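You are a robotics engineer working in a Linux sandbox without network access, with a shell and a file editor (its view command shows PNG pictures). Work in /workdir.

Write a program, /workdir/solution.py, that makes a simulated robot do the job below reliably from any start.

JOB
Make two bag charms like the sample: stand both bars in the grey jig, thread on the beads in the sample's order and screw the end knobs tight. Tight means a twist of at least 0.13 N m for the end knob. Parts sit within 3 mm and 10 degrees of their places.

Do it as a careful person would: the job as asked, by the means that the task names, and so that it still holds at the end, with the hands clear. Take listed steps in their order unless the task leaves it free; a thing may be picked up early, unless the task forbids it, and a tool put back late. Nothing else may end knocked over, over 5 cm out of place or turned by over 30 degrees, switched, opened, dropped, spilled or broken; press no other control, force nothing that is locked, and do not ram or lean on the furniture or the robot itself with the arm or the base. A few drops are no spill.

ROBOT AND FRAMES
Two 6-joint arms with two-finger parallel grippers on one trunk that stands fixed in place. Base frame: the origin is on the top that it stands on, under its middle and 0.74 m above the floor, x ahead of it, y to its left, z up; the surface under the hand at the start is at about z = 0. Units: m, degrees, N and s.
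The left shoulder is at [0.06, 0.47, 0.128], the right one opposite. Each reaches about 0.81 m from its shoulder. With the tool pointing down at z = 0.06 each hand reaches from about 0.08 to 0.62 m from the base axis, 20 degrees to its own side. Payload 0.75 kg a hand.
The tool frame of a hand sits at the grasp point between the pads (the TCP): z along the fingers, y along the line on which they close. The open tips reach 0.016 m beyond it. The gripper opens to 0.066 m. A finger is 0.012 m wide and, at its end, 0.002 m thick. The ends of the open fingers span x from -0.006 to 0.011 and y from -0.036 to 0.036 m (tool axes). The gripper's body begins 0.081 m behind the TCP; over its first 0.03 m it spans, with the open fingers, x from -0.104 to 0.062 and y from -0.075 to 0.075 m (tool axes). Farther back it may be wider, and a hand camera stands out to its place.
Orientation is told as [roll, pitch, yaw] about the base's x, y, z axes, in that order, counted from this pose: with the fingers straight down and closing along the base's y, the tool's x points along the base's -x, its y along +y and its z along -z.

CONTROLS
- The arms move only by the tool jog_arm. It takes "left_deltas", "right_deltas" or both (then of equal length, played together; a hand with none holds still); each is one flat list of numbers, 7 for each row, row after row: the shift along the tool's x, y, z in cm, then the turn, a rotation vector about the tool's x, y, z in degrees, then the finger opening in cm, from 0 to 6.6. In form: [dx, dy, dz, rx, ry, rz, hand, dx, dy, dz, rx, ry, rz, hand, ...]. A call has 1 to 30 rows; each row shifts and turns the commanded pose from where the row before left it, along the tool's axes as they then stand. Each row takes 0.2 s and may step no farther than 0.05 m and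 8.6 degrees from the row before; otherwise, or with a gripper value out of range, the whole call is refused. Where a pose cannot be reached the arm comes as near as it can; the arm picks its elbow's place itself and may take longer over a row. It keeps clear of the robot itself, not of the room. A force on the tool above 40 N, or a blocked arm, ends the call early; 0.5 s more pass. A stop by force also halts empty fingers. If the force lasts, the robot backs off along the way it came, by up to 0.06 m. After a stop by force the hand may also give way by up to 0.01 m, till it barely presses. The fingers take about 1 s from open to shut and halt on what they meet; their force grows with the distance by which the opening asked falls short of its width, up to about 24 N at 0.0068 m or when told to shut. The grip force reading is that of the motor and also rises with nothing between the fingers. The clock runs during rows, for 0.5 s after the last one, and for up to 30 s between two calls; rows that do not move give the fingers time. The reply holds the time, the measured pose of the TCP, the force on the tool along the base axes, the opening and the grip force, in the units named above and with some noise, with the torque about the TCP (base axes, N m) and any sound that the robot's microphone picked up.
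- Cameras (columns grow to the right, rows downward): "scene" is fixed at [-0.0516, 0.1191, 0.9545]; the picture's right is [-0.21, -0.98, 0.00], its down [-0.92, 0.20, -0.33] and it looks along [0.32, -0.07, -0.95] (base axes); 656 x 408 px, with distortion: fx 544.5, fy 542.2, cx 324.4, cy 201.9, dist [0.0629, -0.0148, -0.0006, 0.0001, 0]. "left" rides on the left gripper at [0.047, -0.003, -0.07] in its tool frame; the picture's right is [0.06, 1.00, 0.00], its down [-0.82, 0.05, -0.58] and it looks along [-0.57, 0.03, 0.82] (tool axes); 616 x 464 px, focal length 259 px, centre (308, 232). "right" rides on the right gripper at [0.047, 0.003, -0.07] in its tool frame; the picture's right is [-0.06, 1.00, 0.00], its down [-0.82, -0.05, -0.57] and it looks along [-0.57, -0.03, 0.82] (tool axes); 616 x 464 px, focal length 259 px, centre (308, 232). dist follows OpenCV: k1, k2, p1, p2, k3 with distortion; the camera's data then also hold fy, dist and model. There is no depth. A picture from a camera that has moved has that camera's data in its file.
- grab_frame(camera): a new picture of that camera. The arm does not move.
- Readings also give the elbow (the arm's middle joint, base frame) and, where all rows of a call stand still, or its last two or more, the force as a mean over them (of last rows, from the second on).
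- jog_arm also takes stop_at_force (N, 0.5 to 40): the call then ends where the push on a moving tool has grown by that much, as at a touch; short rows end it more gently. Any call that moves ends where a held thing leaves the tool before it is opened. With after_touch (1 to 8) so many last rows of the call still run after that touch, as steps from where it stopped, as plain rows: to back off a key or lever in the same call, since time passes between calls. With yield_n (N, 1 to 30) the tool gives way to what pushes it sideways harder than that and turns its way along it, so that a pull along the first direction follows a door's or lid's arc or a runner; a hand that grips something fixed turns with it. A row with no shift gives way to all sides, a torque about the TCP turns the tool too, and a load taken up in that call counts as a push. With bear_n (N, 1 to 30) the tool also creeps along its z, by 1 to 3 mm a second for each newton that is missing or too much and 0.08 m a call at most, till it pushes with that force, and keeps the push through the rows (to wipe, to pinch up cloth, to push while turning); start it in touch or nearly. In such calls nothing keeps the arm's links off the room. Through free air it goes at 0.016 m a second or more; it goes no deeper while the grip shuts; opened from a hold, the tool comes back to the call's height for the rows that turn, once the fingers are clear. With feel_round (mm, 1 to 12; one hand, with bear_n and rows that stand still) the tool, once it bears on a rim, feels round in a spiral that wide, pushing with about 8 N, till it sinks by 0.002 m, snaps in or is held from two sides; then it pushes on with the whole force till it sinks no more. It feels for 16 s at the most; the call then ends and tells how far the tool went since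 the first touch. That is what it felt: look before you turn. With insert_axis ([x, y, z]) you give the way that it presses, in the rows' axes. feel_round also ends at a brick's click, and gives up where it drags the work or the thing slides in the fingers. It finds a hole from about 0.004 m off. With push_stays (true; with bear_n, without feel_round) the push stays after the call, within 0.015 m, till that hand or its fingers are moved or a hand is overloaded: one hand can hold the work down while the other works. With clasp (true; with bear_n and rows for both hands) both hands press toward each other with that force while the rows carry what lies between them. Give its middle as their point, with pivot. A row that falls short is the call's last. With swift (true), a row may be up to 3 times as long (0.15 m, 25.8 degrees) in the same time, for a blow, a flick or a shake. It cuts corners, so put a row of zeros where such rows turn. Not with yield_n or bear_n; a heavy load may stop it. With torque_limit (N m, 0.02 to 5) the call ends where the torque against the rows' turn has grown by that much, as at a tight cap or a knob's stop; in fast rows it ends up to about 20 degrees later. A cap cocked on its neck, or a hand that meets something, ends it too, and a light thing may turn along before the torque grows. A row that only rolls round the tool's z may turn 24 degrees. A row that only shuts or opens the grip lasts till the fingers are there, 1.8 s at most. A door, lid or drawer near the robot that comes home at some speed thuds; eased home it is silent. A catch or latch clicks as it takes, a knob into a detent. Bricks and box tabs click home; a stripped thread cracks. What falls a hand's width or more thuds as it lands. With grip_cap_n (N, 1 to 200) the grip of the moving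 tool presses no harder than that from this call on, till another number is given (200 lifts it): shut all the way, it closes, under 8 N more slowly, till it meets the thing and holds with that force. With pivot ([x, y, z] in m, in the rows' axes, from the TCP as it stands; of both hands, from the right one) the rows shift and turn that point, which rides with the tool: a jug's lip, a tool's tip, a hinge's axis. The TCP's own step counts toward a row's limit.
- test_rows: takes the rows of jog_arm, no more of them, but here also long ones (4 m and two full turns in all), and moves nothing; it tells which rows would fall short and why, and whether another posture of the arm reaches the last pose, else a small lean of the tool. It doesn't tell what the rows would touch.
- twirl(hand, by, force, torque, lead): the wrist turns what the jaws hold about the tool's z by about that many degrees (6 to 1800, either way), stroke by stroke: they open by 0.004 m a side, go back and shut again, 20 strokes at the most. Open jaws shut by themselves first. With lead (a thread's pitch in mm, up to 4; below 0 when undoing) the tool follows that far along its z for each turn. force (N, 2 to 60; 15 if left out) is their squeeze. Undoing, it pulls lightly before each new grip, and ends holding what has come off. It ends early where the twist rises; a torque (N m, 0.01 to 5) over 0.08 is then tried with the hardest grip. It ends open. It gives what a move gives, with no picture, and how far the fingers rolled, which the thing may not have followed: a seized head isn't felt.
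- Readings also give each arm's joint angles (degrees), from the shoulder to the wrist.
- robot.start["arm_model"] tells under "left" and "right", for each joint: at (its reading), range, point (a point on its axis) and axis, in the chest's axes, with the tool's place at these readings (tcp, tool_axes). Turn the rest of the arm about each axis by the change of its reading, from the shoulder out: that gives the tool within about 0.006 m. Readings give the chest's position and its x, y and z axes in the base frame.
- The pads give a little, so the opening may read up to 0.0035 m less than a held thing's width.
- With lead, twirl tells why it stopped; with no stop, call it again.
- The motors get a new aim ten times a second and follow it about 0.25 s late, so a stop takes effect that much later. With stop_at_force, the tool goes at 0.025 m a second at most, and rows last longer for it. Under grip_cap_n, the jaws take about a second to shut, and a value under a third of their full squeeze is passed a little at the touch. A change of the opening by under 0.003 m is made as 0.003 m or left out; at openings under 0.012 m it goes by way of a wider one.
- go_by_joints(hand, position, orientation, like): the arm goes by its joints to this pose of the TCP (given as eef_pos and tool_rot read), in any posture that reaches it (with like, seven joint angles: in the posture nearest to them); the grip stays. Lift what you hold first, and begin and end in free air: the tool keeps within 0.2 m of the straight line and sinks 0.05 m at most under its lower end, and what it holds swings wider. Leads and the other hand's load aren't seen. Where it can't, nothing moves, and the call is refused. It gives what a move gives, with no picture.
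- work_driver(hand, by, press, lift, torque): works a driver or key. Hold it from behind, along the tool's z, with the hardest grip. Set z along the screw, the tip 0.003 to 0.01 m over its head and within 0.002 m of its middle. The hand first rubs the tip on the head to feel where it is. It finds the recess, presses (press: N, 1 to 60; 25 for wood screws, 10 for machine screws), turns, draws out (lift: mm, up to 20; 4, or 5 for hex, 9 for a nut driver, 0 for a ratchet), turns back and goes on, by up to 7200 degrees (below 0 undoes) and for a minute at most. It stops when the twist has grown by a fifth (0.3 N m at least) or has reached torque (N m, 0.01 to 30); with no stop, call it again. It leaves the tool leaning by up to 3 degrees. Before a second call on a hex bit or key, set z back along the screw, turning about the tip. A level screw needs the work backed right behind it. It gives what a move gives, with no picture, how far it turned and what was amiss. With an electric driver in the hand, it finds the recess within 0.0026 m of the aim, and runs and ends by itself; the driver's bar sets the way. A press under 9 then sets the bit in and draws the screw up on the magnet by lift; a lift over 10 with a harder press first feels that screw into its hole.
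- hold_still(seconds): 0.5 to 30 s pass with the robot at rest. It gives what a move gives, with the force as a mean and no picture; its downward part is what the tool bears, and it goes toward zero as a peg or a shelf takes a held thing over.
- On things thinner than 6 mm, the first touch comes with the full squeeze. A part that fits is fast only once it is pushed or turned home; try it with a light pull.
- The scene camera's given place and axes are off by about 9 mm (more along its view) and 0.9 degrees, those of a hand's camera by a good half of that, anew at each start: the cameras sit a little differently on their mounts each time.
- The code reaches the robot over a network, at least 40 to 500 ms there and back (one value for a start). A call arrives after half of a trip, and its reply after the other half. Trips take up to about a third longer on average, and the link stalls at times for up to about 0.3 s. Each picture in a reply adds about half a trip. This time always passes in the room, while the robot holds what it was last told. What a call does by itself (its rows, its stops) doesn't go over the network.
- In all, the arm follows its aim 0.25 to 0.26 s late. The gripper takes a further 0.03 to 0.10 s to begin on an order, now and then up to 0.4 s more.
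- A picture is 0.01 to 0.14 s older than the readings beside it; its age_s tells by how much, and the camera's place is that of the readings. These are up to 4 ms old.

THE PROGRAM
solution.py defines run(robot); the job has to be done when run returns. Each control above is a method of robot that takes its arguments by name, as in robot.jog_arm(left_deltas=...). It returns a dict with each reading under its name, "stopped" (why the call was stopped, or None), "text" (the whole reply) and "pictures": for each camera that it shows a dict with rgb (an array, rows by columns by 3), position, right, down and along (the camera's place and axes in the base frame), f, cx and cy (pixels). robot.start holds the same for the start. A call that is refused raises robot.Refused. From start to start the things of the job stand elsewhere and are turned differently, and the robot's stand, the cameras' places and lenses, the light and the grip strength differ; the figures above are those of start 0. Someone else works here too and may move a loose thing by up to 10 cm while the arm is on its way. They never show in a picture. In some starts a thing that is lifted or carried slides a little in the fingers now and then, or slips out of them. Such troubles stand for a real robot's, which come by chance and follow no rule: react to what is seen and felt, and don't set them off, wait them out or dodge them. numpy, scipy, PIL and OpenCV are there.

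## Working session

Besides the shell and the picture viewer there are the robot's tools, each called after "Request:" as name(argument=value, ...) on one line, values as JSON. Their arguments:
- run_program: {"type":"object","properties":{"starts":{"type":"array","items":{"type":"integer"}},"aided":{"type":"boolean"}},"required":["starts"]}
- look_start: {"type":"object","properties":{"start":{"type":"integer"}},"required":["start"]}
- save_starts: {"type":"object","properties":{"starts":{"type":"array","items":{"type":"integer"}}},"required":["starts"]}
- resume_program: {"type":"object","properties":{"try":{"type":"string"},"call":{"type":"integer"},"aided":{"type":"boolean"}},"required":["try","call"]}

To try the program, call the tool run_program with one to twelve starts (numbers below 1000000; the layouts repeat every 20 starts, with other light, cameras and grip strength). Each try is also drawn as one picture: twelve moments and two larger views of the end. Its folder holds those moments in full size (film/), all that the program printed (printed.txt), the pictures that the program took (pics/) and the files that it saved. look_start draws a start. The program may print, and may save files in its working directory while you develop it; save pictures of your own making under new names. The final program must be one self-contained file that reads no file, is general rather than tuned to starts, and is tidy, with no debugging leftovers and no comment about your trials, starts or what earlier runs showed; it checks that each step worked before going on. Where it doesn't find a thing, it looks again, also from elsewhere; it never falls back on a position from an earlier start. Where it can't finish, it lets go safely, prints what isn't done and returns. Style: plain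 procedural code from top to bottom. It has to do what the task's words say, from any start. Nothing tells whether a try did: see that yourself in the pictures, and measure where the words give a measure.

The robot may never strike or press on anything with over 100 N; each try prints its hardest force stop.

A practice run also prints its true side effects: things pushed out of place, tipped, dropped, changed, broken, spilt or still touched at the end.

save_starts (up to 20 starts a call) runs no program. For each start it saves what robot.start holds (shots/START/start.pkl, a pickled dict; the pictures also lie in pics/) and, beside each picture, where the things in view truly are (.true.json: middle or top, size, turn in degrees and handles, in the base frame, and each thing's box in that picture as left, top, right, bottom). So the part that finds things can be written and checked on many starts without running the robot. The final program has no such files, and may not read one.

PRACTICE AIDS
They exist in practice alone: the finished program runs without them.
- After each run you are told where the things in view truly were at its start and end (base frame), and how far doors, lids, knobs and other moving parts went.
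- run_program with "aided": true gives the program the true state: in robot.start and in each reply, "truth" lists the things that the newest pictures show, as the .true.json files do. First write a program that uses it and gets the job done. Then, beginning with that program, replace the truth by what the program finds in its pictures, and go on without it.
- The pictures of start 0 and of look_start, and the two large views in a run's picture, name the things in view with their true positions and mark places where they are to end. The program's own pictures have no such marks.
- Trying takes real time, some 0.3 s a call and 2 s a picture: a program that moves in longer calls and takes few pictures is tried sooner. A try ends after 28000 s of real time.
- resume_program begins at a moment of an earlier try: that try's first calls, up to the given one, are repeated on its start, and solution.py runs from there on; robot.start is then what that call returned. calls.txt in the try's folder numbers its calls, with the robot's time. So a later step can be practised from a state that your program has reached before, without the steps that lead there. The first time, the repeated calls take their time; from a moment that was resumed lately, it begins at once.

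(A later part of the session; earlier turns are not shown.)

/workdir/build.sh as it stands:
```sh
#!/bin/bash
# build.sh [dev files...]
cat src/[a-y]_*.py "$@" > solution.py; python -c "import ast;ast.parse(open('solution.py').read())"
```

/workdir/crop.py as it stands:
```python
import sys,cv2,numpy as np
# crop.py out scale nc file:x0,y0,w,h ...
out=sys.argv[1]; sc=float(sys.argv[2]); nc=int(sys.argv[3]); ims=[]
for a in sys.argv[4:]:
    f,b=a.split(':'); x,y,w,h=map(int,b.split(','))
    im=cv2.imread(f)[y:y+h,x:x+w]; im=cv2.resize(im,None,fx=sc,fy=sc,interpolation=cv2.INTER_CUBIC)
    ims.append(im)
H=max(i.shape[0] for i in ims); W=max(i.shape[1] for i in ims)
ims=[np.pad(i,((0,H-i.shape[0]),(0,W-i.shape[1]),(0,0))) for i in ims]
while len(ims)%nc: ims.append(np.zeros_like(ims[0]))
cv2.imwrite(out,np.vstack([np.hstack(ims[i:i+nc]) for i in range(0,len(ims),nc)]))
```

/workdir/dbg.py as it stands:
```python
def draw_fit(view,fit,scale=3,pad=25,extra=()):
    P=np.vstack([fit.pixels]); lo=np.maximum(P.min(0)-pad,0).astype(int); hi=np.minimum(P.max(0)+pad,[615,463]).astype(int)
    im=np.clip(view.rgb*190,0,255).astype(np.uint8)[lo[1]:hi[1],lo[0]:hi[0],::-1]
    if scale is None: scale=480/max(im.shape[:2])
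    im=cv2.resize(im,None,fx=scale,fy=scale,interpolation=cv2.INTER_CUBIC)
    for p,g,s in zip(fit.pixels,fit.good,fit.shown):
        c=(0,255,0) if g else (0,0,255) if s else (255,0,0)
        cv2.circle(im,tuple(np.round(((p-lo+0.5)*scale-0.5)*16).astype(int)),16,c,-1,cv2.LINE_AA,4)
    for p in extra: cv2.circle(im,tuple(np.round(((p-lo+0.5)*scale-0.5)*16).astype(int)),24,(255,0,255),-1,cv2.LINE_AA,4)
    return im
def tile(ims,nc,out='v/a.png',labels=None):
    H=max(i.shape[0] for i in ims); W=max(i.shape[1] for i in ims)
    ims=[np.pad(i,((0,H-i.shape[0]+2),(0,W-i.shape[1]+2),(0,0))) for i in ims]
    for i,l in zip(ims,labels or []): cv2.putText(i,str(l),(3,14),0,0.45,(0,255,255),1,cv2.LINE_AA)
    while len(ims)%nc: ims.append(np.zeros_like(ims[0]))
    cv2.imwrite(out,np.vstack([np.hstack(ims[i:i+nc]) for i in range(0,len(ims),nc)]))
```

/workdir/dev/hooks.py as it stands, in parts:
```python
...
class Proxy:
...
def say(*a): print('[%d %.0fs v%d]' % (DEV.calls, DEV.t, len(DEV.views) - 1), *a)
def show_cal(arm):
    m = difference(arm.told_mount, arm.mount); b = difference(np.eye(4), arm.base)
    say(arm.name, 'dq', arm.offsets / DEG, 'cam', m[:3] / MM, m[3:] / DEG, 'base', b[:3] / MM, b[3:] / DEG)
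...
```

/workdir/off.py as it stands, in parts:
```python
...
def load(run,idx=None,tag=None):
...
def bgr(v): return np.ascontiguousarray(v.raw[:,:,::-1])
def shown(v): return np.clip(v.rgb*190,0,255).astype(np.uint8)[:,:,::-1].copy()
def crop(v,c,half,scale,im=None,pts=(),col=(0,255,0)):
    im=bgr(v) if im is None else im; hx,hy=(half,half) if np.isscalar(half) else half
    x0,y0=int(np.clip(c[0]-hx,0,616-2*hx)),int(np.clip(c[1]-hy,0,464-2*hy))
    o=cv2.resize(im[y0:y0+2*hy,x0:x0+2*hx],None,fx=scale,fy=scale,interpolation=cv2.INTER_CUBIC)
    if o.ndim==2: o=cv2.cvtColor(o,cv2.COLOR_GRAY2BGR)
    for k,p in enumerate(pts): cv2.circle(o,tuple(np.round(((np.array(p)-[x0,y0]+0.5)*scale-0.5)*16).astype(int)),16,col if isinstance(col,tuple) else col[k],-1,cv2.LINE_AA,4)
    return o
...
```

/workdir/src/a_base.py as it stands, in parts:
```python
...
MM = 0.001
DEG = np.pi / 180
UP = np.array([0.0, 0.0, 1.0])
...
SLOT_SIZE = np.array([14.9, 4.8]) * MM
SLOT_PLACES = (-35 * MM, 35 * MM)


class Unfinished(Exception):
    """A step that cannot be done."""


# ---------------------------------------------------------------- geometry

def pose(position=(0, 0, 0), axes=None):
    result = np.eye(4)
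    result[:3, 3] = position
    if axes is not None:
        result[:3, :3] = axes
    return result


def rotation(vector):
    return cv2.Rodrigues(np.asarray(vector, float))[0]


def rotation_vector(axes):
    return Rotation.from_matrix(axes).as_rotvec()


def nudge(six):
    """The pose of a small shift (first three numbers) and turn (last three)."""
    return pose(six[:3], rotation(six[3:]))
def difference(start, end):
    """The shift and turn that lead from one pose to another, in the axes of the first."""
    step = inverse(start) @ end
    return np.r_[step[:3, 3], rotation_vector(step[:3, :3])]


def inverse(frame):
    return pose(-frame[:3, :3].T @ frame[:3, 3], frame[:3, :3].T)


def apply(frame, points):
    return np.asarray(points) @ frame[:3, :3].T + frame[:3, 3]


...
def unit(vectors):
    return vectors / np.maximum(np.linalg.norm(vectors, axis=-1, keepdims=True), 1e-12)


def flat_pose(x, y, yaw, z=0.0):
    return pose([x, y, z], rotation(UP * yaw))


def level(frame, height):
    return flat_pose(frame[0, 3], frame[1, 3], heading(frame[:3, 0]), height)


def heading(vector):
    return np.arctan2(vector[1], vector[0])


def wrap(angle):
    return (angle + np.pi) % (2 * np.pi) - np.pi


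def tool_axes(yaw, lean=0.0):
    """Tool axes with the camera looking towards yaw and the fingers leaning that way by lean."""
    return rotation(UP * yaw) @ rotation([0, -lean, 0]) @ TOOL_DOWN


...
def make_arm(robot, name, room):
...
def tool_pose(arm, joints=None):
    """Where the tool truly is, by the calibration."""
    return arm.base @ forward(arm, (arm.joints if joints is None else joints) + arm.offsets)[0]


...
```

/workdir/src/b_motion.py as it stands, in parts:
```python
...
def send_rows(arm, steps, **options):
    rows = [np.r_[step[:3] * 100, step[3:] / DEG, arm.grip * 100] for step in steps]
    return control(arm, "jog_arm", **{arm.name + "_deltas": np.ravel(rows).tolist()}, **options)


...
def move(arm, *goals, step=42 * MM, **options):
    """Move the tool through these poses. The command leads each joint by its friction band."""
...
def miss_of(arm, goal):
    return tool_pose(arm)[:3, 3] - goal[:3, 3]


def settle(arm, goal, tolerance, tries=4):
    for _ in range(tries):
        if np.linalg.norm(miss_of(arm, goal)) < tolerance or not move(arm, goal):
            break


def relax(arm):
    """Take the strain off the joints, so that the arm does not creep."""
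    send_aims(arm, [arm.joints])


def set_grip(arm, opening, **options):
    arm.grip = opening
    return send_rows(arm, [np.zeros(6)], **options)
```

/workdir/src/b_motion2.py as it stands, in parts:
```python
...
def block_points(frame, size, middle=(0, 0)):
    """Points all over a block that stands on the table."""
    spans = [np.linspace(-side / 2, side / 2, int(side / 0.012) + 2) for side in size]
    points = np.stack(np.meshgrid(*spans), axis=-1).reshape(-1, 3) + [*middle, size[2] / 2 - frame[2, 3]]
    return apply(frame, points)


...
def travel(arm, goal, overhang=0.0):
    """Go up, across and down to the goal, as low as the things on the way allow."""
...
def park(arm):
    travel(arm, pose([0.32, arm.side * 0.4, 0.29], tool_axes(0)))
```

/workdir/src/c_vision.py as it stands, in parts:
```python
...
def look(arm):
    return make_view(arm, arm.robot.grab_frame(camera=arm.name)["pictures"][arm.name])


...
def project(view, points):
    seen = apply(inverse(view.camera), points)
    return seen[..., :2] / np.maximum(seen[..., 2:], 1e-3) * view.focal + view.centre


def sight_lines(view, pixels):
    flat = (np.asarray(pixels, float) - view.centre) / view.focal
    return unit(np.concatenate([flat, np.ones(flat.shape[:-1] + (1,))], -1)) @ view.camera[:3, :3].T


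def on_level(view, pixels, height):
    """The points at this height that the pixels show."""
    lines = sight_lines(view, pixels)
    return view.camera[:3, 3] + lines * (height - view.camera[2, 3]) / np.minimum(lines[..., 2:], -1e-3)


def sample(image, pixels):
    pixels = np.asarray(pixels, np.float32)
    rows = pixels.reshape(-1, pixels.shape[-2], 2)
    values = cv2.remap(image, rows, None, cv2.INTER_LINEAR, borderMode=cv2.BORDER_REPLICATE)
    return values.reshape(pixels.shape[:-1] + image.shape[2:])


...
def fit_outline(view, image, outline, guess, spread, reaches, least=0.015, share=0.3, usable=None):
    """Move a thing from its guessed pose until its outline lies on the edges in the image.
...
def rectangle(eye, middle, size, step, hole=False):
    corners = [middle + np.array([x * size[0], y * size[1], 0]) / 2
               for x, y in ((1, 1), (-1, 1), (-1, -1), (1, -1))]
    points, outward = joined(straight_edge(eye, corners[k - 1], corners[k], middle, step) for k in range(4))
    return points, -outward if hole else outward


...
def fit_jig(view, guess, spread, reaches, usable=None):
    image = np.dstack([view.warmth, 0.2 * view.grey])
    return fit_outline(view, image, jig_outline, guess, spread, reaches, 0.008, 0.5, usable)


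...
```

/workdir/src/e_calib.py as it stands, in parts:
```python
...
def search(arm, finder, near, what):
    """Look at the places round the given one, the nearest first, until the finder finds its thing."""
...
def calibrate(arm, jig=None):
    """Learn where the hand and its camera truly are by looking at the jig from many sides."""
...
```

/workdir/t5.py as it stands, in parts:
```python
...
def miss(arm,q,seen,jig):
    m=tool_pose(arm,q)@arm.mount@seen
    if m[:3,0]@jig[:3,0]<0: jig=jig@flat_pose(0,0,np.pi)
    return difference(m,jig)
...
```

View /workdir/v/a.png

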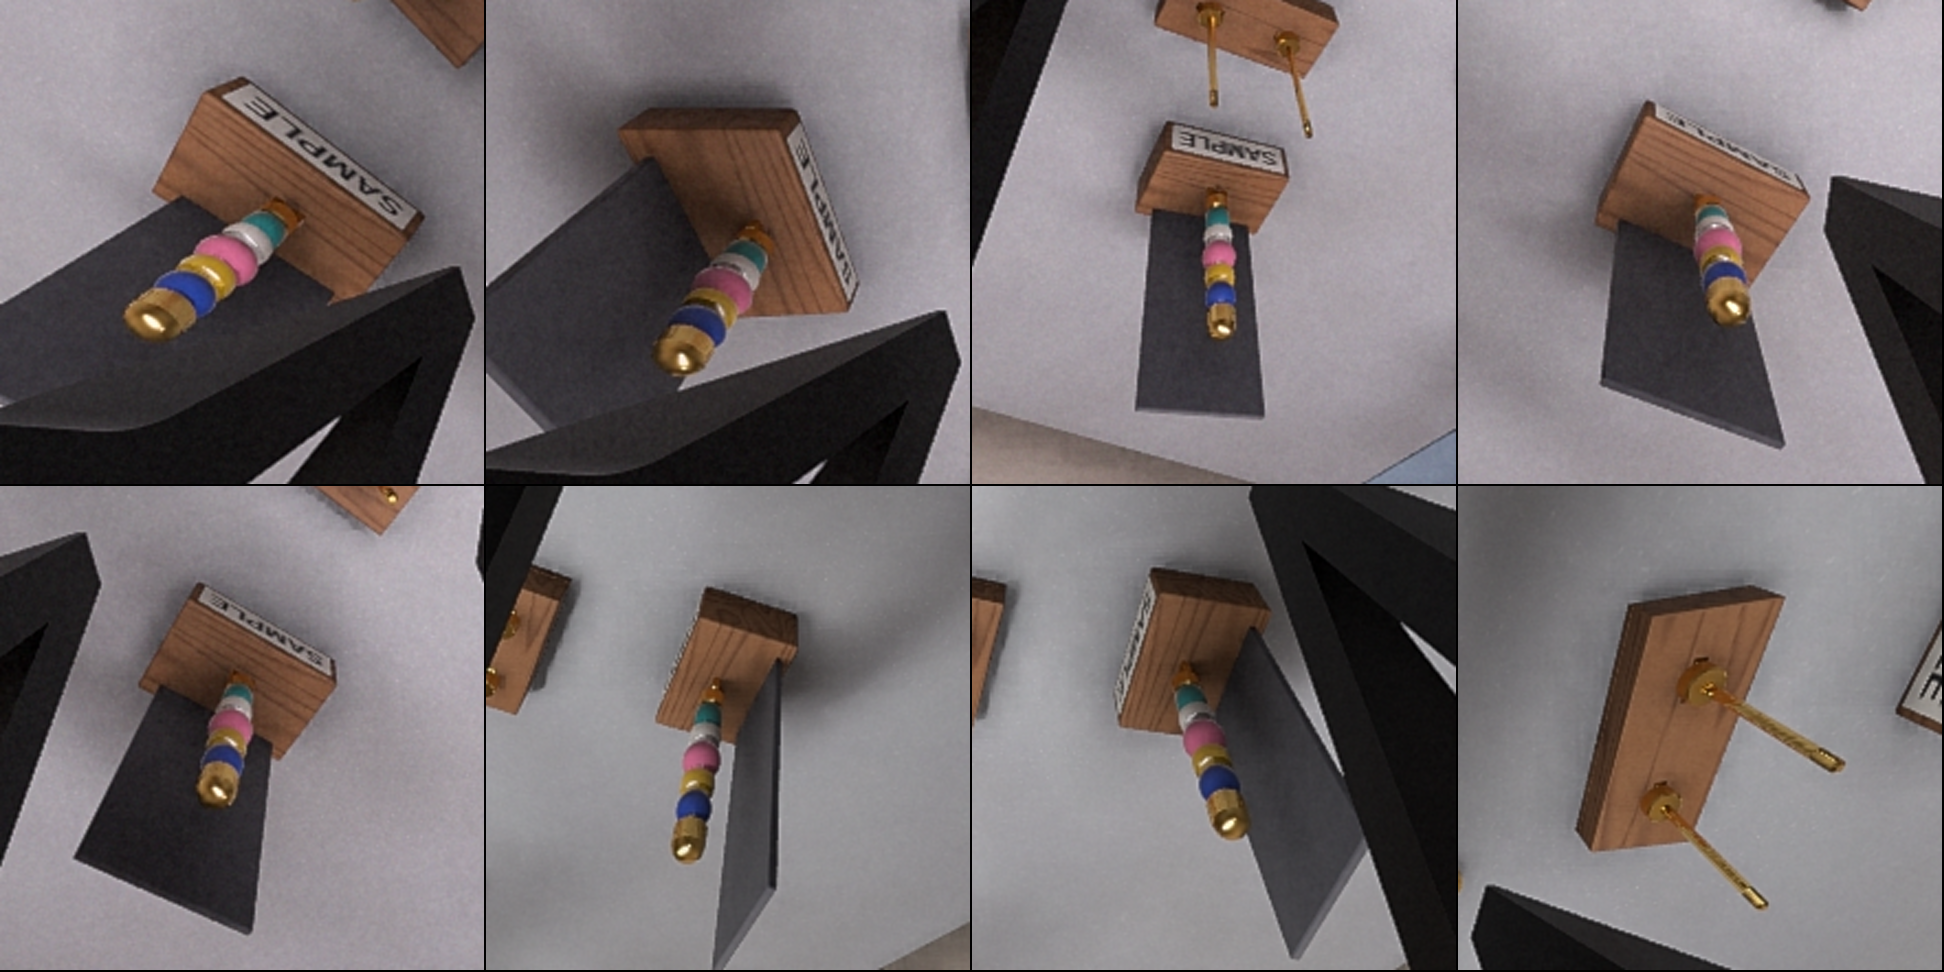

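```bash
cd /workdir; cat >> off.py <<'E'
def tri(obs):
    A=np.zeros((3,3));b=np.zeros(3)
    for v,p in obs:
        d=sight_lines(v,np.array(p,float)); M=np.eye(3)-np.outer(d,d); A+=M; b+=M@v.camera[:3,3]
    return np.linalg.solve(A,b)
E
cat > t8.py <<'E'
from off import *
V=load('009_start12',[2,8,10,17,18,19,30,31,3,9])
O={2:((0,60),(0,0)),8:((0,40),(486,0)),10:((160,240),(972,0)),17:((220,90),(1458,0)),18:((170,160),(0,486)),30:((170,244),(486,486)),31:((270,210),(972,486))}
def T(*a): return tri([(V[k],(np.array(p)-O[k][1]+0.5)/2.2-0.5+O[k][0]) for k,p in a])
P=dict(pl=T((10,(1136,410)),(18,(76,857)),(17,(1602,382))),pr=T((10,(1264,415)),(18,(251,932)),(17,(1783,447))),
fl=T((10,(1160,148)),(18,(193,600)),(17,(1648,113)),(2,(205,93))),fr=T((10,(1288,175)),(18,(336,681)),(17,(1809,200))),bl=T((10,(1137,208)),(18,(140,683)),(17,(1597,218)),(2,(153,190))),br=T((10,(1268,232)),(18,(280,757))),
pink=T((10,(1218,255)),(2,(226,261)),(8,(722,290)),(18,(230,725))),blue=T((10,(1220,294)),(2,(185,293)),(8,(696,325))),teal=T((10,(1217,218)),(2,(268,229)),(8,(746,260))),knob=T((10,(1221,324)),(2,(158,316)),(8,(683,347)),(18,(218,786))))
c=(P['fl']+P['fr']+P['bl']+P['br'])/4; F=flat_pose(c[0],c[1],heading(P['bl']+P['br']-P['fl']-P['fr']))
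for k,p in P.items(): print(k,apply(inverse(F),p)/MM)
V=load('009_start0'); V18=load('009_start18')
tile([bgr(V[26]),bgr(V[27]),bgr(V18[26]),bgr(V18[28])],2)
E
python t8.py
```

```text
pl [ 23.95 -35.91 150.12]
pr [ 25.85  34.19 148.41]
fl [-27.38 -44.89  27.55]
fr [-25.06  44.89  24.71]
bl [ 28.28 -45.03  29.23]
br [24.17 45.03 34.66]
pink [-4.06 -1.45 79.5 ]
blue [ -3.15  -1.46 103.79]
teal [-3.84 -0.12 52.13]
knob [ -4.11  -1.52 119.63]
```

View /workdir/v/a.png

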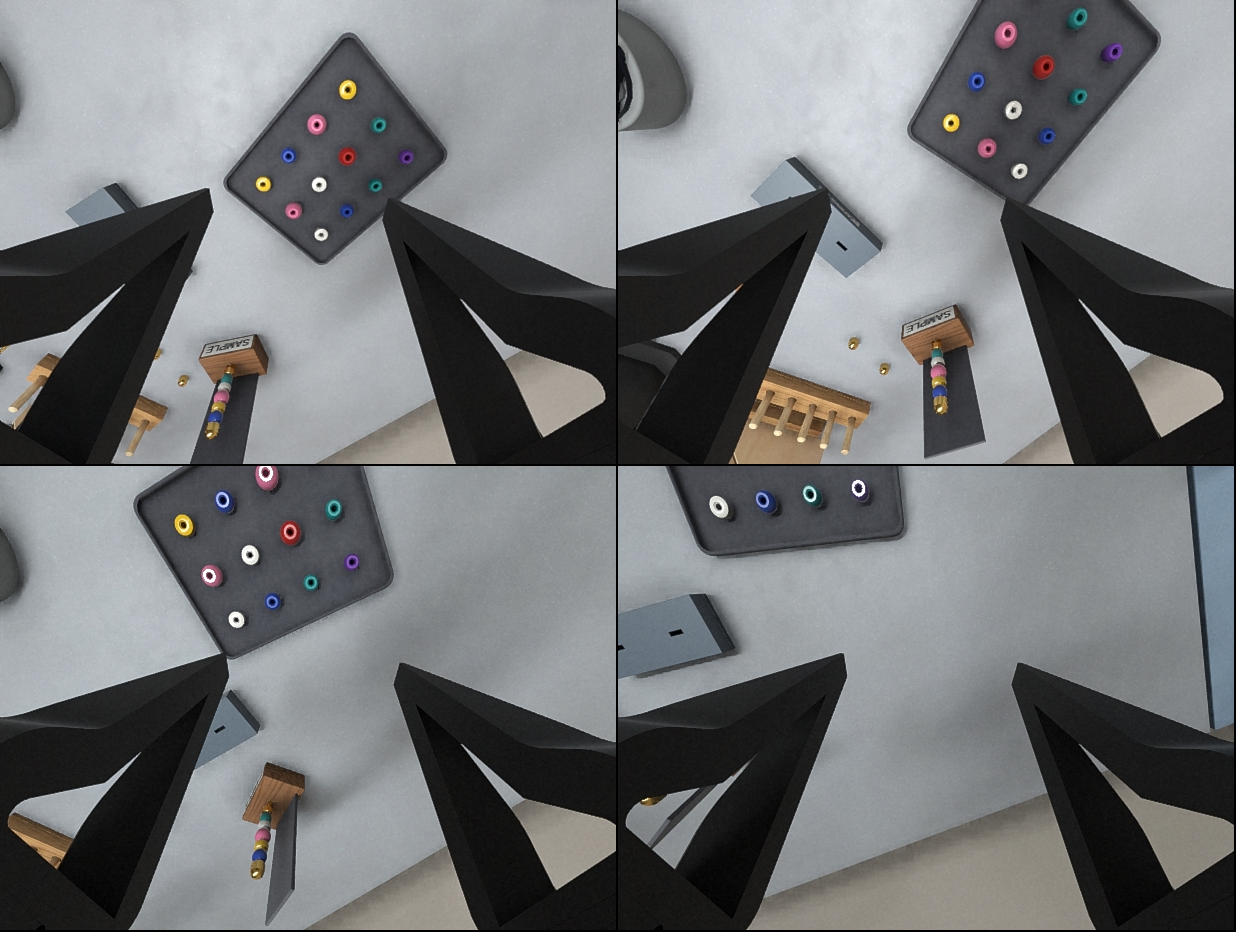

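```bash
cd /workdir; python - <<'E'
s=open('/workdir/src/a_base.py').read()
s=s.replace("SLOT_PLACES = (-35 * MM, 35 * MM)\n","""SLOT_PLACES = (-35 * MM, 35 * MM)
HOLDER_SIZE = np.array([100, 45, 22]) * MM
HOLDER_PLACES = (-25 * MM, 25 * MM)
SAMPLE_SIZE = np.array([60, 90, 26]) * MM
PLATE_SIZE = np.array([6, 70, 150]) * MM
PLATE_PLACE = 24 * MM
SAMPLE_STACK = np.array([-6, 0, 19]) * MM
TRAY_SIZE = np.array([200, 160, 12]) * MM
TRAY_FLOOR = 4 * MM

# A bar's frame lies in the middle of its collar's underside, with x along the tab's width.
TAB_SIZE = np.array([14, 4, 16]) * MM
COLLAR_RADIUS, COLLAR_HEIGHT = 7 * MM, 8 * MM
SHAFT_RADIUS, BAR_HEIGHT = 2 * MM, 82 * MM
KNOB_RADIUS, KNOB_HEIGHT = 7.5 * MM, 16 * MM

# Each kind of bead: its radius, its height and its colour.
BEADS = {
    "teal": (7.5 * MM, 14 * MM, (0.13, 0.52, 0.5)),
    "white": (8.5 * MM, 10 * MM, (1.0, 1.0, 0.96)),
    "pink": (10 * MM, 16 * MM, (1.0, 0.42, 0.63)),
    "yellow": (8.5 * MM, 10 * MM, (1.0, 0.8, 0.17)),
    "blue": (8.5 * MM, 13 * MM, (0.14, 0.25, 0.72)),
    "red": (10 * MM, 16 * MM, (0.8, 0.13, 0.12)),
    "purple": (7.5 * MM, 14 * MM, (0.42, 0.18, 0.62)),
}
""")
open('/workdir/src/a_base.py','w').write(s)
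E
cat > src/d_things.py <<'E'


# ---------------------------------------------------------------- the holder and the sample

def warm_mask(view):
    return view.warmth > 0.2 * (view.rgb[..., 0] + view.rgb[..., 2]) + 0.03


def fit_block(view, size, guess, spread, reaches):
    def outline(eye):
        return rectangle(eye, np.zeros(3), size, 3 * MM)
    return fit_outline(view, view.warmth, outline, guess, spread, reaches, 0.02, 0.5)


def wooden_blocks(view, size):
    """Fits of a block of this size to each patch of wood in the picture, the best first."""
    mask = cv2.morphologyEx(warm_mask(view).astype(np.uint8), cv2.MORPH_OPEN, np.ones((5, 5), np.uint8))
    spread = np.array([10 * MM, 10 * MM, 1.5 * MM, 0.5 * DEG, 0.5 * DEG, 20 * DEG])
    fits = []
    for contour in cv2.findContours(mask, cv2.RETR_EXTERNAL, cv2.CHAIN_APPROX_NONE)[0]:
        points = on_level(view, contour[:, 0], 0.7 * size[2])[:, :2]
        middle, sides, angle = cv2.minAreaRect((points / MM).astype(np.float32))
        if 30 < min(sides) < 100 and 70 < max(sides) < 150:
            for yaw in np.radians([angle, angle + 90]):
                fit = fit_block(view, size, flat_pose(*np.array(middle) * MM, yaw, size[2]), spread, (12, 8, 5, 3, 2))
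                if fit.shown.mean() > 0.85:
                    fits.append(fit)
    return sorted(fits, key=lambda fit: -fit.score)


def find_holder(view):
    fits = wooden_blocks(view, HOLDER_SIZE)
    return level(fits[0].pose, HOLDER_SIZE[2]) if fits and fits[0].score > 0.72 else None


def find_sample(view):
    """The frame of the sample's foot, with x towards its dark back plate."""
    for fit in wooden_blocks(view, SAMPLE_SIZE):
        for turn in (0, np.pi):
            frame = level(fit.pose, SAMPLE_SIZE[2]) @ flat_pose(0, 0, turn)
            face = [[PLATE_PLACE, y * MM, z * MM] for y in (-28, -20, 20, 28) for z in range(15, 110, 10)]
            pixels = project(view, apply(frame, face))
            dark = (sample(view.grey, pixels) < 0.55) & (np.abs(sample(view.warmth, pixels)) < 0.08)
            if fit.score > 0.5 and dark.mean() > 0.8:
                return frame
    return None


def colour_names(colours):
    """For each colour, the kind of bead that it is most like, however bright the light."""
    names = list(BEADS)
    likeness = unit(np.maximum(colours, 0.01)) @ unit(np.array([BEADS[name][2] for name in names])).T
    return np.array(names)[likeness.argmax(axis=-1)]


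def read_stack(view, foot, count):
    """The kinds of so many beads that lie on one another from this point up, and how sure the least sure is."""
    found, sure = [], 1.0
    for _ in range(count):
        shares = {}
        for name, (radius, height, _) in BEADS.items():
            middle = foot + UP * height / 2
            facing = unit((view.camera[:3, 3] - middle) * [1, 1, 0])
            points = [middle + rotation(UP * turn) @ facing * 0.93 * radius + UP * rise * height
                      for turn in np.radians([-40, -20, 0, 20, 40]) for rise in (-0.05, 0.1, 0.25)]
            shares[name] = np.mean(colour_names(sample(view.rgb, project(view, points))) == name)
        found.append(max(shares, key=shares.get))
        sure = min(sure, shares[found[-1]])
        foot = foot + UP * BEADS[found[-1]][1]
    return found, sure
E
cat > t9.py <<'E'
from off import *
for run in ('009_start0','009_start12','009_start5','009_start18'):
    V=load(run); t=time.time(); print(run)
    for k,v in V.items():
        H=wooden_blocks(v,HOLDER_SIZE); S=wooden_blocks(v,SAMPLE_SIZE); h=find_holder(v); s=find_sample(v)
        if H or S: print(k,'H',['%.2f'%f.score for f in H[:2]],None if h is None else (h[:2,3]/MM).round(1),'S',['%.2f'%f.score for f in S[:2]],None if s is None else ((s[:2,3]/MM).round(1),round(heading(s[:3,0])/DEG),*read_stack(v,apply(s,SAMPLE_STACK),5)))
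    print(time.time()-t)
E
python t9.py | sed "s/'//g; s/array//g; s/np.float64//g" | cut -c1-170
```

```text
009_start0
0 H [0.39, 0.22] None S [0.68, 0.26] (([ 428.1, -122.4]), -31, [yellow, teal, white, pink, yellow], (0.26666666666666666))
1 H [0.05] None S [] None
2 H [0.90, 0.02] [ 179.  -178.7] S [0.03] None
6 H [0.93, 0.30] [ 179.5 -177.8] S [0.48, 0.44] None
7 H [0.91, 0.24] [ 178.5 -179.1] S [0.64, 0.45] None
8 H [0.88, 0.44] [ 178.6 -178.9] S [0.69, 0.40] (([ 428.4, -123. ]), -31, [white, white, white, pink, yellow], (0.6666666666666666))
9 H [0.88, 0.34] [ 179.4 -178. ] S [0.74, 0.44] (([ 428.6, -123.3]), -32, [white, white, white, pink, white], (0.5333333333333333))
10 H [0.79, 0.41] [ 178.3 -178.4] S [0.78, 0.43] (([ 428.9, -123.2]), -31, [white, white, white, pink, yellow], (0.8666666666666667))
11 H [0.49, 0.01] None S [0.39, 0.01] None
12 H [0.77, 0.32] [ 178.8 -178.7] S [0.51, 0.44] (([ 429.6, -121. ]), -32, [white, white, white, pink, yellow], (0.6666666666666666))
13 H [0.47, 0.01] None S [0.62, 0.06] (([ 427.6, -122.3]), -32, [yellow, white, white, pink, yellow], (0.9333333333333333))
14 H [0.31, 0.09] None S [0.73, 0.10] (([ 427.8, -122.7]), -32, [yellow, white, white, pink, yellow], (0.8))
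15 H [1.00, 0.51] [ 178.  -179.4] S [0.45, 0.33] None
16 H [1.00, 0.50] [ 178.1 -179.9] S [0.52, 0.45] None
17 H [0.73, 0.05] [ 178.  -179.4] S [0.46, 0.06] None
18 H [1.00, 0.03] [ 178.5 -180.3] S [0.46, 0.04] None
19 H [1.00, 0.18] [ 178.  -180.4] S [0.46, 0.41] None
20 H [0.99, 0.50] [ 178.2 -180. ] S [0.73, 0.46] (([ 429.4, -126.9]), -32, [teal, white, pink, yellow, white], (0.7333333333333333))
21 H [1.00, 0.50] [ 178.5 -179.6] S [0.75, 0.57] (([ 429.4, -127.1]), -32, [white, white, white, pink, yellow], (0.7333333333333333))
22 H [1.00, 0.35] [ 178.2 -179.6] S [0.76, 0.45] (([ 429.6, -127. ]), -32, [white, white, white, pink, yellow], (0.6))
23 H [1.00, 0.36] [ 178.  -180.2] S [0.49, 0.44] None
24 H [0.98, 0.46] [ 177.9 -180.1] S [0.75, 0.42] (([ 430.2, -127. ]), -32, [white, white, white, pink, yellow], (0.8666666666666667))
25 H [0.97, 0.34] [ 177.6 -179.2] S [0.75, 0.45] (([ 428.9, -126.5]), -31, [white, white, white, pink, yellow], (0.6666666666666666))
26 H [0.39, 0.36] None S [0.73, 0.47] None
27 H [0.33, 0.21] None S [0.76, 0.23] (([ 428.5, -127.7]), -32, [white, white, white, pink, yellow], (0.7333333333333333))
2.626678466796875
009_start12
0 H [0.93, 0.03] [303.  -76.3] S [0.45, 0.06] None
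1 H [0.84, 0.34] [302.6 -76.4] S [0.60, 0.41] (([414.7,  -0.3]), 21, [white, white, white, pink, yellow], (0.6666666666666666))
2 H [0.48, 0.34] None S [0.66, 0.52] (([415.2,  -0.8]), 22, [teal, white, pink, yellow, white], (0.6))
6 H [0.97, 0.09] [302.9 -75.8] S [0.44, 0.04] None
8 H [1.00, 0.47] [303.5 -75.8] S [0.73, 0.46] None
9 H [0.99, 0.48] [302.7 -76.2] S [0.69, 0.46] (([414.9,  -0. ]), 22, [white, white, white, white, white], 1.0)
10 H [0.98, 0.34] [302.8 -76.5] S [0.74, 0.47] (([415. ,   0.8]), 21, [white, white, white, pink, yellow], (0.8))
11 H [1.00, 0.48] [303.3 -77.2] S [0.76, 0.47] (([416.2,   0.6]), 21, [white, white, white, pink, yellow], (0.8))
12 H [1.00, 0.35] [303.5 -75.9] S [0.76, 0.48] (([415.9,   0.2]), 22, [white, white, white, pink, white], (0.5333333333333333))
13 H [0.64, 0.08] None S [0.49, 0.11] None
14 H [1.00, 0.31] [302.9 -76.5] S [0.51, 0.45] (([416. ,   2.1]), 21, [teal, white, pink, yellow, blue], (0.6))
15 H [0.96, 0.23] [302.6 -76.3] S [0.75, 0.45] None
16 H [0.99, 0.01] [303.2 -76.5] S [0.44, 0.03] None
17 H [0.30, 0.04] None S [0.72, 0.05] None
18 H [1.00, 0.32] [303.3 -75.9] S [0.75, 0.45] (([414.7,   0.1]), 22, [white, white, white, pink, yellow], (0.6666666666666666))
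19 H [0.98, 0.66] [304.9 -79.1] S [0.46, 0.42] None
23 H [0.03] None S [0.04] None
24 H [0.06] None S [] None
25 H [0.97, 0.04] [304.8 -79.2] S [0.47, 0.05] None
26 H [0.99, 0.29] [304.3 -78.8] S [0.45, 0.39] None
28 H [1.00, 0.50] [304.5 -78.9] S [0.46, 0.28] None
29 H [0.97, 0.35] [304.3 -78.5] S [0.76, 0.48] (([417.8,  -4.5]), 21, [white, white, white, pink, yellow], (0.4666666666666667))
30 H [0.40, 0.39] None S [0.69, 0.44] (([417.3,  -7.6]), 21, [white, white, white, pink, white], (0.6666666666666666))
31 H [0.98, 0.34] [304.7 -79.5] S [0.64, 0.45] (([417.7,  -6.3]), 21, [white, white, white, pink, yellow], (0.5333333333333333))
2.4846458435058594
009_start5
0 H [0.14, 0.14] None S [0.63, 0.19] (([392.6, -46.3]), 8, [white, white, white, pink, yellow], (0.6666666666666666))
5 H [1.00, 0.57] [ 269.5 -153.8] S [0.75, 0.64] (([ 360.7, 1245.3]), 175, [white, white, white, white, white], 1.0)
6 H [0.98, 0.30] [ 269.5 -154.2] S [0.73, 0.47] None
7 H [0.93, 0.47] [ 269.1 -154. ] S [0.47, 0.43] None
8 H [0.34, 0.20] None S [0.75, 0.20] (([395.1, -45.7]), 8, [white, white, white, pink, yellow], (0.8666666666666667))
9 H [0.33, 0.33] None S [0.75, 0.23] (([393. , -45.1]), 8, [white, white, white, pink, yellow], (0.6666666666666666))
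10 H [1.00, 0.44] [ 270.5 -154.2] S [0.75, 0.46] (([395.9, -46.3]), 8, [white, white, white, pink, white], (0.7333333333333333))
11 H [0.38, 0.15] None S [0.33, 0.09] None
12 H [0.99, 0.45] [ 269.8 -153.6] S [0.70, 0.44] None
14 H [0.33, 0.01] None S [0.73, 0.03] (([392.9, -45.5]), 8, [white, white, white, pink, yellow], (0.5333333333333333))
15 H [0.21, 0.04] None S [0.74, 0.22] (([392.6, -46.6]), 8, [white, white, white, pink, yellow], (0.7333333333333333))
16 H [0.93, 0.34] [ 270.2 -152.2] S [0.70, 0.45] None
19 H [0.85, 0.30] [ 270.4 -151.3] S [0.39, 0.04] None
20 H [0.95, 0.03] [ 270.3 -152.3] S [0.42, 0.24] None
21 H [0.99, 0.03] [ 269.9 -151.2] S [0.43, 0.24] None
22 H [0.95, 0.22] [ 270.3 -151.8] S [0.70, 0.41] None
23 H [0.94, 0.03] [ 269.9 -151.4] S [0.41, 0.07] None
24 H [0.80, 0.53] [ 271.1 -151.5] S [0.71, 0.48] None
25 H [0.96, 0.30] [ 269.8 -151.5] S [0.71, 0.45] None
26 H [0.73, 0.46] [ 270.2 -151.2] S [0.76, 0.48] (([394.6, -43. ]), 9, [white, white, white, pink, white], (0.9333333333333333))
27 H [0.39, 0.19] None S [0.69, 0.43] (([393.5, -46. ]), 9, [white, white, white, pink, white], (0.6))
28 H [0.56, 0.35] None S [0.68, 0.42] (([393.9, -45. ]), 9, [white, white, white, pink, white], (0.6666666666666666))
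2.603268623352051
009_start18
0 H [0.33, 0.18] None S [0.55, 0.23] (([428.1, -25.1]), 19, [white, white, white, pink, yellow], (0.6))
1 H [0.26, 0.18] None S [0.45, 0.23] None
2 H [0.17] None S [0.72, 0.20] None
3 H [0.33, 0.03] None S [0.75, 0.08] None
5 H [0.35, 0.25] None S [0.75, 0.21] (([427.6, -25.3]), 19, [teal, white, pink, yellow, white], (0.8))
6 H [0.34, 0.19] None S [0.76, 0.27] (([426.8, -25.6]), 19, [white, white, white, pink, yellow], (0.5333333333333333))
7 H [0.33, 0.25] None S [0.75, 0.46] (([428. , -24.5]), 19, [white, white, white, pink, yellow], (0.6666666666666666))
8 H [0.97, 0.35] [ 318.3 -204.5] S [0.75, 0.46] (([427.1, -25.4]), 19, [white, white, white, pink, yellow], (0.8))
9 H [0.59, 0.33] None S [0.77, 0.45] (([427.1, -25.8]), 19, [white, white, white, pink, white], (0.8))
10 H [0.38, 0.32] None S [0.76, 0.45] (([428.3, -26.3]), 19, [white, white, white, pink, yellow], (0.8))
11 H [0.49, 0.25] None S [] None
12 H [0.78, 0.35] [ 318.1 -204. ] S [0.75, 0.34] None
13 H [0.95] [ 318.7 -203.9] S [] None
14 H [0.33, 0.21] None S [0.78, 0.21] None
15 H [1.00, 0.22] [ 315.8 -206.6] S [0.71, 0.46] (([427.8, -30. ]), 18, [white, white, white, white, white], (0.6))
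16 H [0.95, 0.03] [ 315.6 -206.2] S [0.24, 0.11] None
17 H [0.84, 0.02] [ 315.3 -206. ] S [0.46, 0.04] None
18 H [1.00, 0.00] [ 316.6 -206.6] S [0.45, 0.17] None
19 H [1.00, 0.23] [ 315.  -206.1] S [0.51, 0.50] None
20 H [1.00, 0.38] [ 316.1 -206.3] S [0.67, 0.48] (([427.9, -30.9]), 18, [white, white, white, pink, white], (0.6666666666666666))
21 H [1.00, 0.47] [ 315.  -205.8] S [0.75, 0.45] None
22 H [0.96, 0.45] [ 315.9 -206.5] S [0.72, 0.44] (([427.5, -30.2]), 18, [white, white, white, pink, white], (0.5333333333333333))
23 H [1.00, 0.43] [ 316.7 -207. ] S [0.66, 0.44] (([428.8, -31.1]), 18, [white, white, white, white, white], 1.0)
24 H [0.94, 0.28] [ 316.4 -206.4] S [0.74, 0.48] None
25 H [0.36, 0.19] None S [0.75, 0.27] (([428.8, -29.8]), 18, [teal, white, white, white, white], (0.6666666666666666))
26 H [0.39, 0.24] None S [0.69, 0.42] (([427.8, -31.8]), 18, [white, white, white, pink, white], (0.6))
27 H [1.00, 0.34] [ 315.7 -207.4] S [0.65, 0.46] (([428.1, -31.2]), 18, [white, white, white, pink, white], (0.6666666666666666))
2.730422258377075
```

```bash
cd /workdir; cat > t9.py <<'E'
from off import *
ims=[]
for run,ks in (('009_start0',(10,21)),('009_start12',(10,2)),('009_start5',(10,)),('009_start18',(9,))):
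    V=load(run,ks)
    for k,v in V.items():
        s=find_sample(v); foot=apply(s,SAMPLE_STACK); pts=[]; cols=[]
        for name in ('teal','white','pink','yellow','blue'):
            r,h,_=BEADS[name]; m=foot+UP*h/2; f=unit((v.camera[:3,3]-m)*[1,1,0])
            P=[m+rotation(UP*t)@f*0.93*r+UP*0.1*h for t in np.radians([-80,-40,0,40,80])]; pts+=list(project(v,P)); cols.append(np.median(sample(v.rgb,project(v,P[1:4])),0)); foot=foot+UP*h
        print(np.array(cols).ravel())
        box=[[x*30*MM,y*45*MM,0] for x in(-1,1) for y in(-1,1)]+[[24*MM,y*35*MM,z*MM] for y in(-1,1) for z in(0,124)]
        ims.append(crop(v,pts[12],70,3.5,pts=pts+list(project(v,apply(s,box)))))
tile(ims,3)
E
python t9.py
```

```text
[0.33 0.5  0.45 0.84 0.88 0.85 0.85 0.49 0.58 1.   0.71 0.53 0.52 0.47 0.5 ]
[0.35 0.6  0.57 0.94 0.96 0.92 0.94 0.52 0.65 1.08 0.81 0.46 0.4  0.4  0.53]
[0.24 0.55 0.54 0.94 0.91 0.87 0.93 0.49 0.62 0.98 0.77 0.29 0.35 0.38 0.6 ]
[0.26 0.5  0.48 0.95 0.95 0.9  0.91 0.51 0.63 1.01 0.75 0.31 0.3  0.32 0.54]
[0.37 0.61 0.57 1.   0.98 0.93 1.04 0.6  0.73 1.03 0.78 0.46 0.41 0.42 0.64]
[0.65 0.65 0.59 1.13 1.04 0.98 1.12 0.75 0.83 1.16 0.85 0.6  0.73 0.67 0.72]
```

View /workdir/v/a.png

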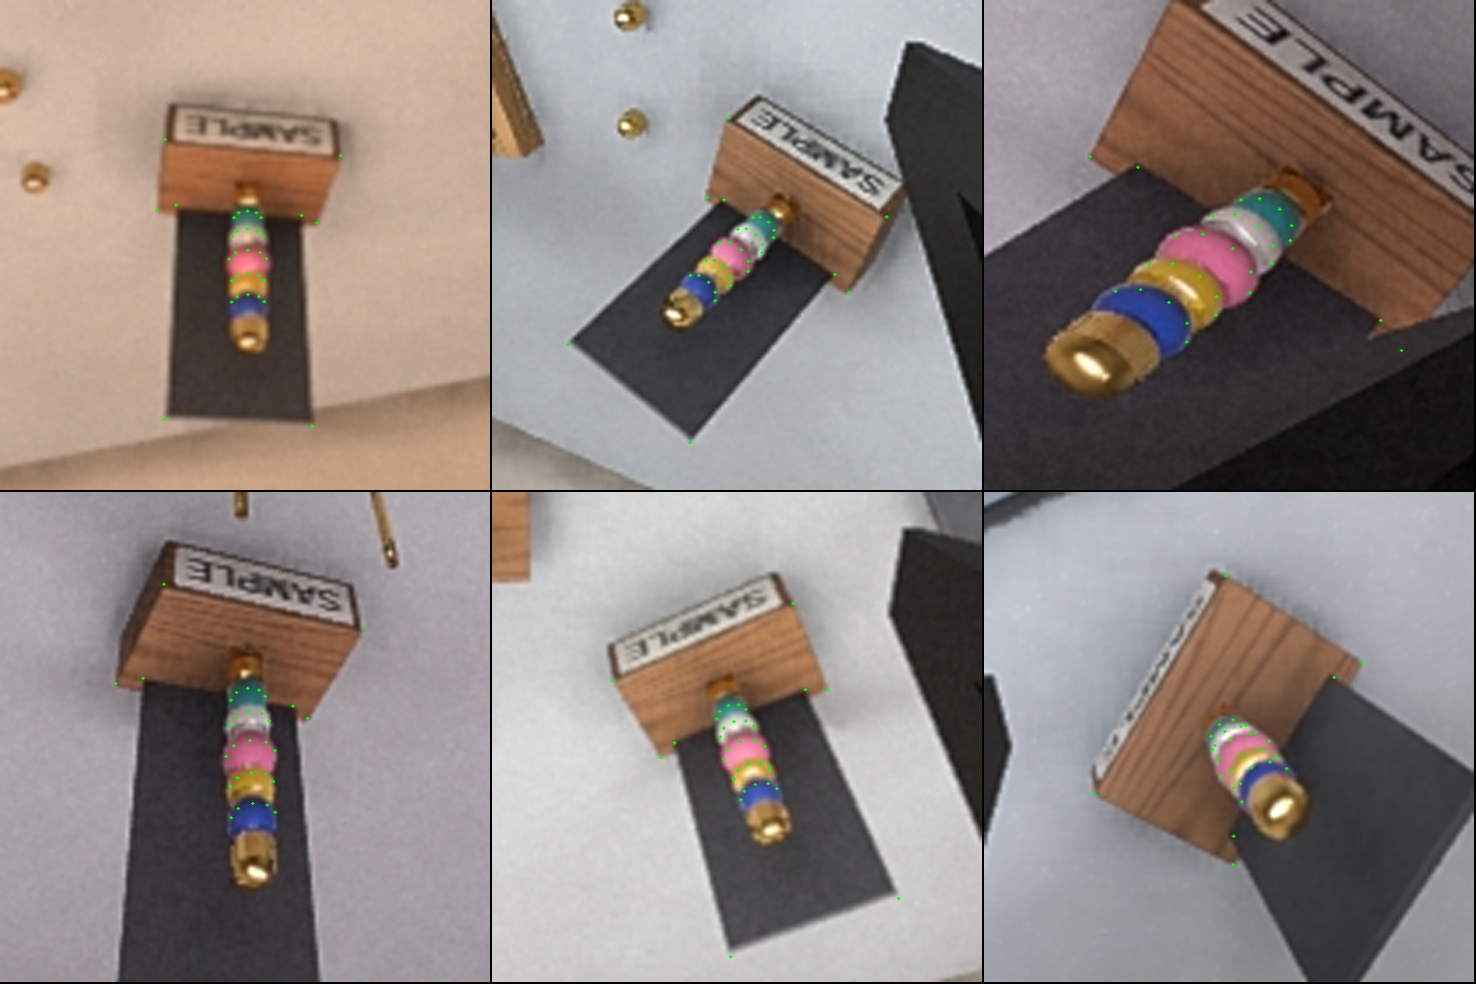

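```bash
cd /workdir; python crop.py v/a.png 6 4 runs/004_start0/g_bead.png:170,130,80,80 runs/004_start0/g_bead.png:265,140,80,80 runs/004_start0/h_bead.png:350,155,80,80 runs/004_start0/g_bead.png:255,215,80,80 runs/004_start0/g_bead.png:325,225,80,80 runs/004_start0/g_bead.png:270,270,80,80 runs/004_start0/c_knob.png:265,155,80,80 runs/005_start0/f_bar.png:440,140,80,80
```

```text
(no output)
```

View /workdir/v/a.png

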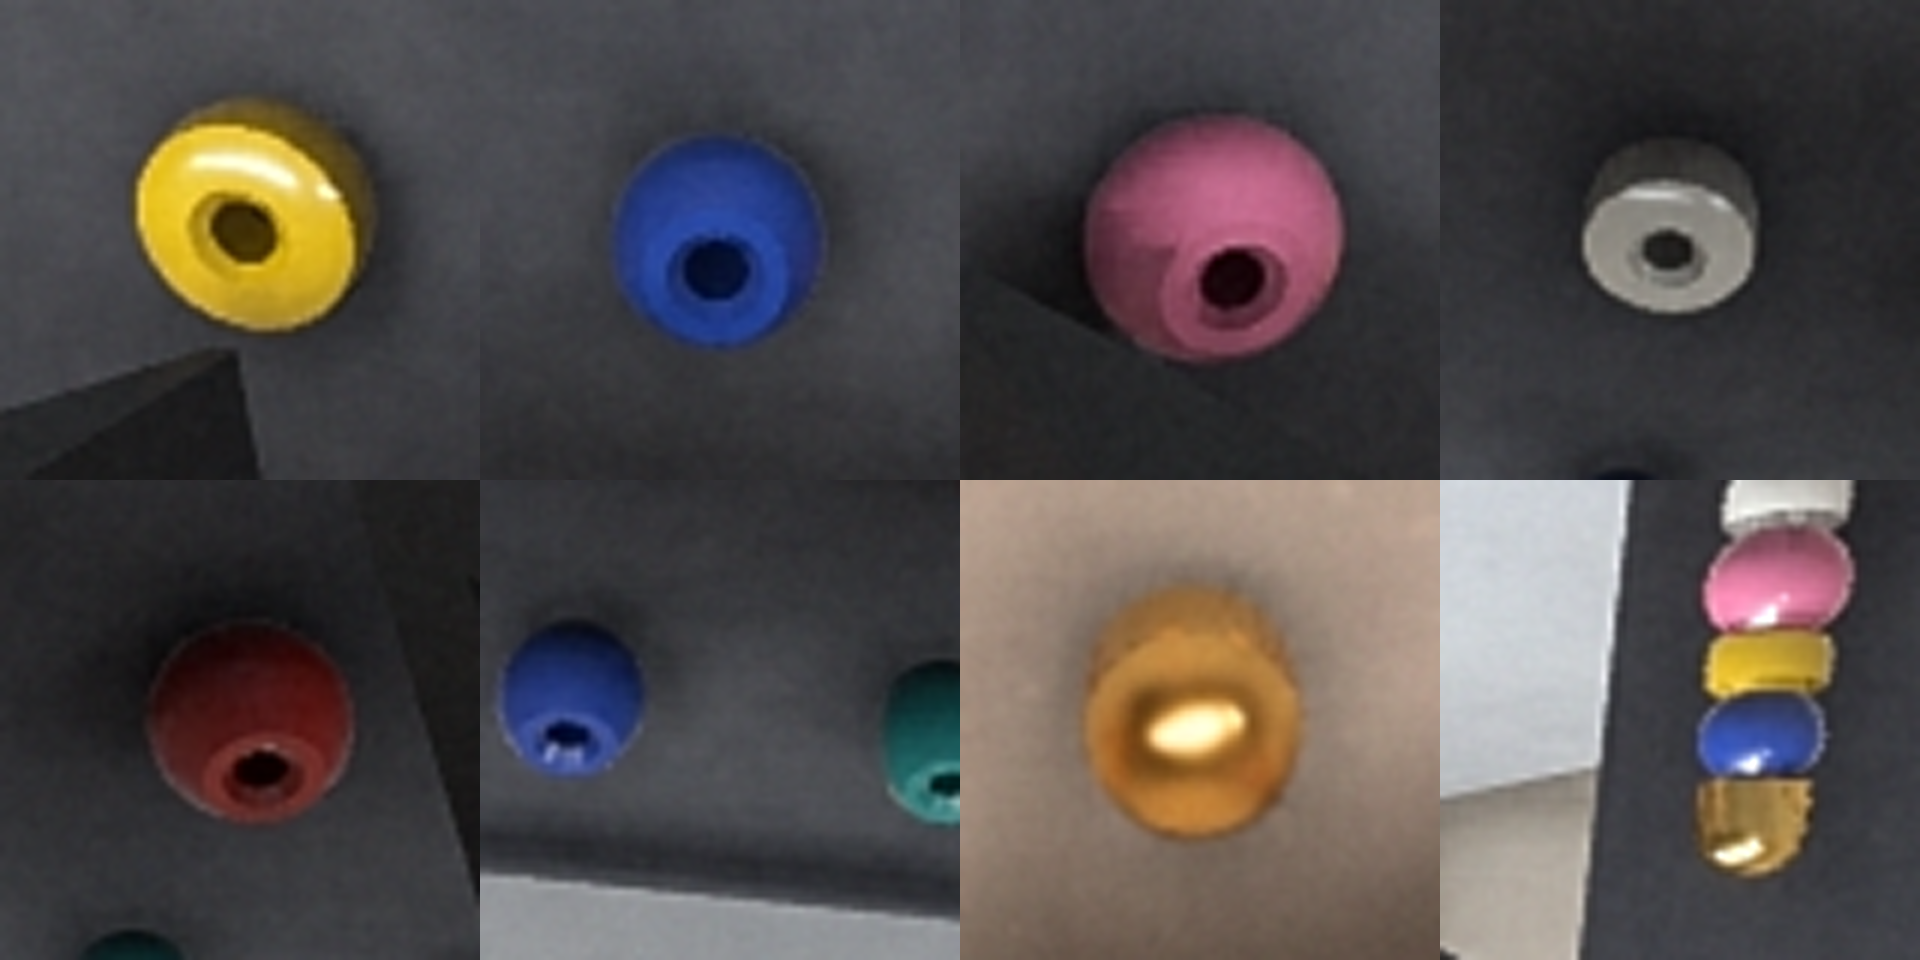

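```bash
cd /workdir; cat > dev/e2.py <<'E'
def rep(arm, goal, tag):
    t = tool_pose(arm); d = goal[:3,:3].T @ miss_of(arm, goal)
    say(tag, 'miss(tool xyz)', d / MM, 'rot', difference(goal, t)[3:] / DEG, 'F', arm.force, 'w %.1f' % (arm.width / MM), 'lead', arm.lead / DEG)
def run(robot):
    robot = Proxy(robot); room = {}
    left, right = make_arm(robot, 'left', room), make_arm(robot, 'right', room); arm = right
    park(left)
    jig, views = calibrate(right); show_cal(right)
    holder = search(arm, find_holder, np.array([0.25, -0.17]), 'holder')
    foot = search(arm, find_sample, np.array([0.42, -0.05]), 'sample')
    room['sample'] = np.vstack([block_points(foot, SAMPLE_SIZE), block_points(foot, PLATE_SIZE, (PLATE_PLACE, 0))])
    arm.room_floor = 0.11
    def order(frame):
        out = heading(frame[:3, 3] - arm.points[1])
        return frame if abs(wrap(heading(frame[:3, 0]) - out)) < 90 * DEG else frame @ flat_pose(0, 0, np.pi)
    holder, jig = order(holder), order(jig)
    for k in range(2):
        arm.grip = 24 * MM
        def grasp(z): return pose(apply(holder, [HOLDER_PLACES[k], 0, z]), tool_axes(heading(holder[:3, 0])))
        travel(arm, grasp(0.115)); rep(arm, grasp(0.115), 'hover')
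        fit = fit_block(look(arm), HOLDER_SIZE, holder, np.array([4*MM]*2+[1*MM]+[0.3*DEG]*2+[5*DEG]), (8, 5, 3, 2)); say('holder', fit.score, difference(holder, fit.pose) * ([1000]*3+[57.3]*3)); holder = fit.pose
        for z in (0.07, 0.04, 0.027):
            move(arm, grasp(z)); rep(arm, grasp(z), 'down')
        settle(arm, grasp(0.027), 1 * MM); rep(arm, grasp(0.027), 'settled'); relax(arm); rep(arm, grasp(0.027), 'relaxed')
        look(arm); set_grip(arm, 0); rep(arm, grasp(0.027), 'shut'); look(arm)
        held = inverse(tool_pose(arm)) @ holder @ pose([HOLDER_PLACES[k], 0, 0]); held[1, 3] = 0
        for z in (0.033, 0.04, 0.06, 0.135):
            move(arm, grasp(z), step=20 * MM); rep(arm, grasp(z), 'up')
        look(arm)
        def put(z): return jig @ pose([SLOT_PLACES[1 - k], 0, z]) @ inverse(held)
        travel(arm, put(0.11), 26 * MM); rep(arm, put(0.11), 'over')
        for z in (0.06, 0.028):
            move(arm, put(z)); rep(arm, put(z), 'down')
            fit = fit_jig(look(arm), jig, np.array([2*MM]*2+[1*MM]+[0.3*DEG]*2+[1*DEG]), (5, 3, 2)); say('jig', fit.score, difference(jig, fit.pose) * ([1000]*3+[57.3]*3))
        for z in (0.024, 0.021, 0.019, 0.017, 0.015, 0.013, 0.011):
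            move(arm, put(z)); rep(arm, put(z), 'in %d' % (z*1000))
            if z in (0.019, 0.011): look(arm)
            if miss_of(arm, put(z))[2] > 3.5 * MM: break
        if miss_of(arm, put(z))[2] > 2.5 * MM:
            look(arm)
            r = send_rows(arm, [np.zeros(6)] * 3, bear_n=4, feel_round=3); say(r['text'][:330]); arm.lead[:] = 0; rep(arm, put(0), 'felt'); look(arm)
        else:
            for z in (0.005, 0.0):
                move(arm, put(z)); rep(arm, put(z), 'in %d' % (z*1000))
        set_grip(arm, 24 * MM); look(arm)
        move(arm, put(0.1)); look(arm)
    park(right); say('end')
E
./build.sh dev/hooks.py dev/e2.py
```

```text
(no output)
```

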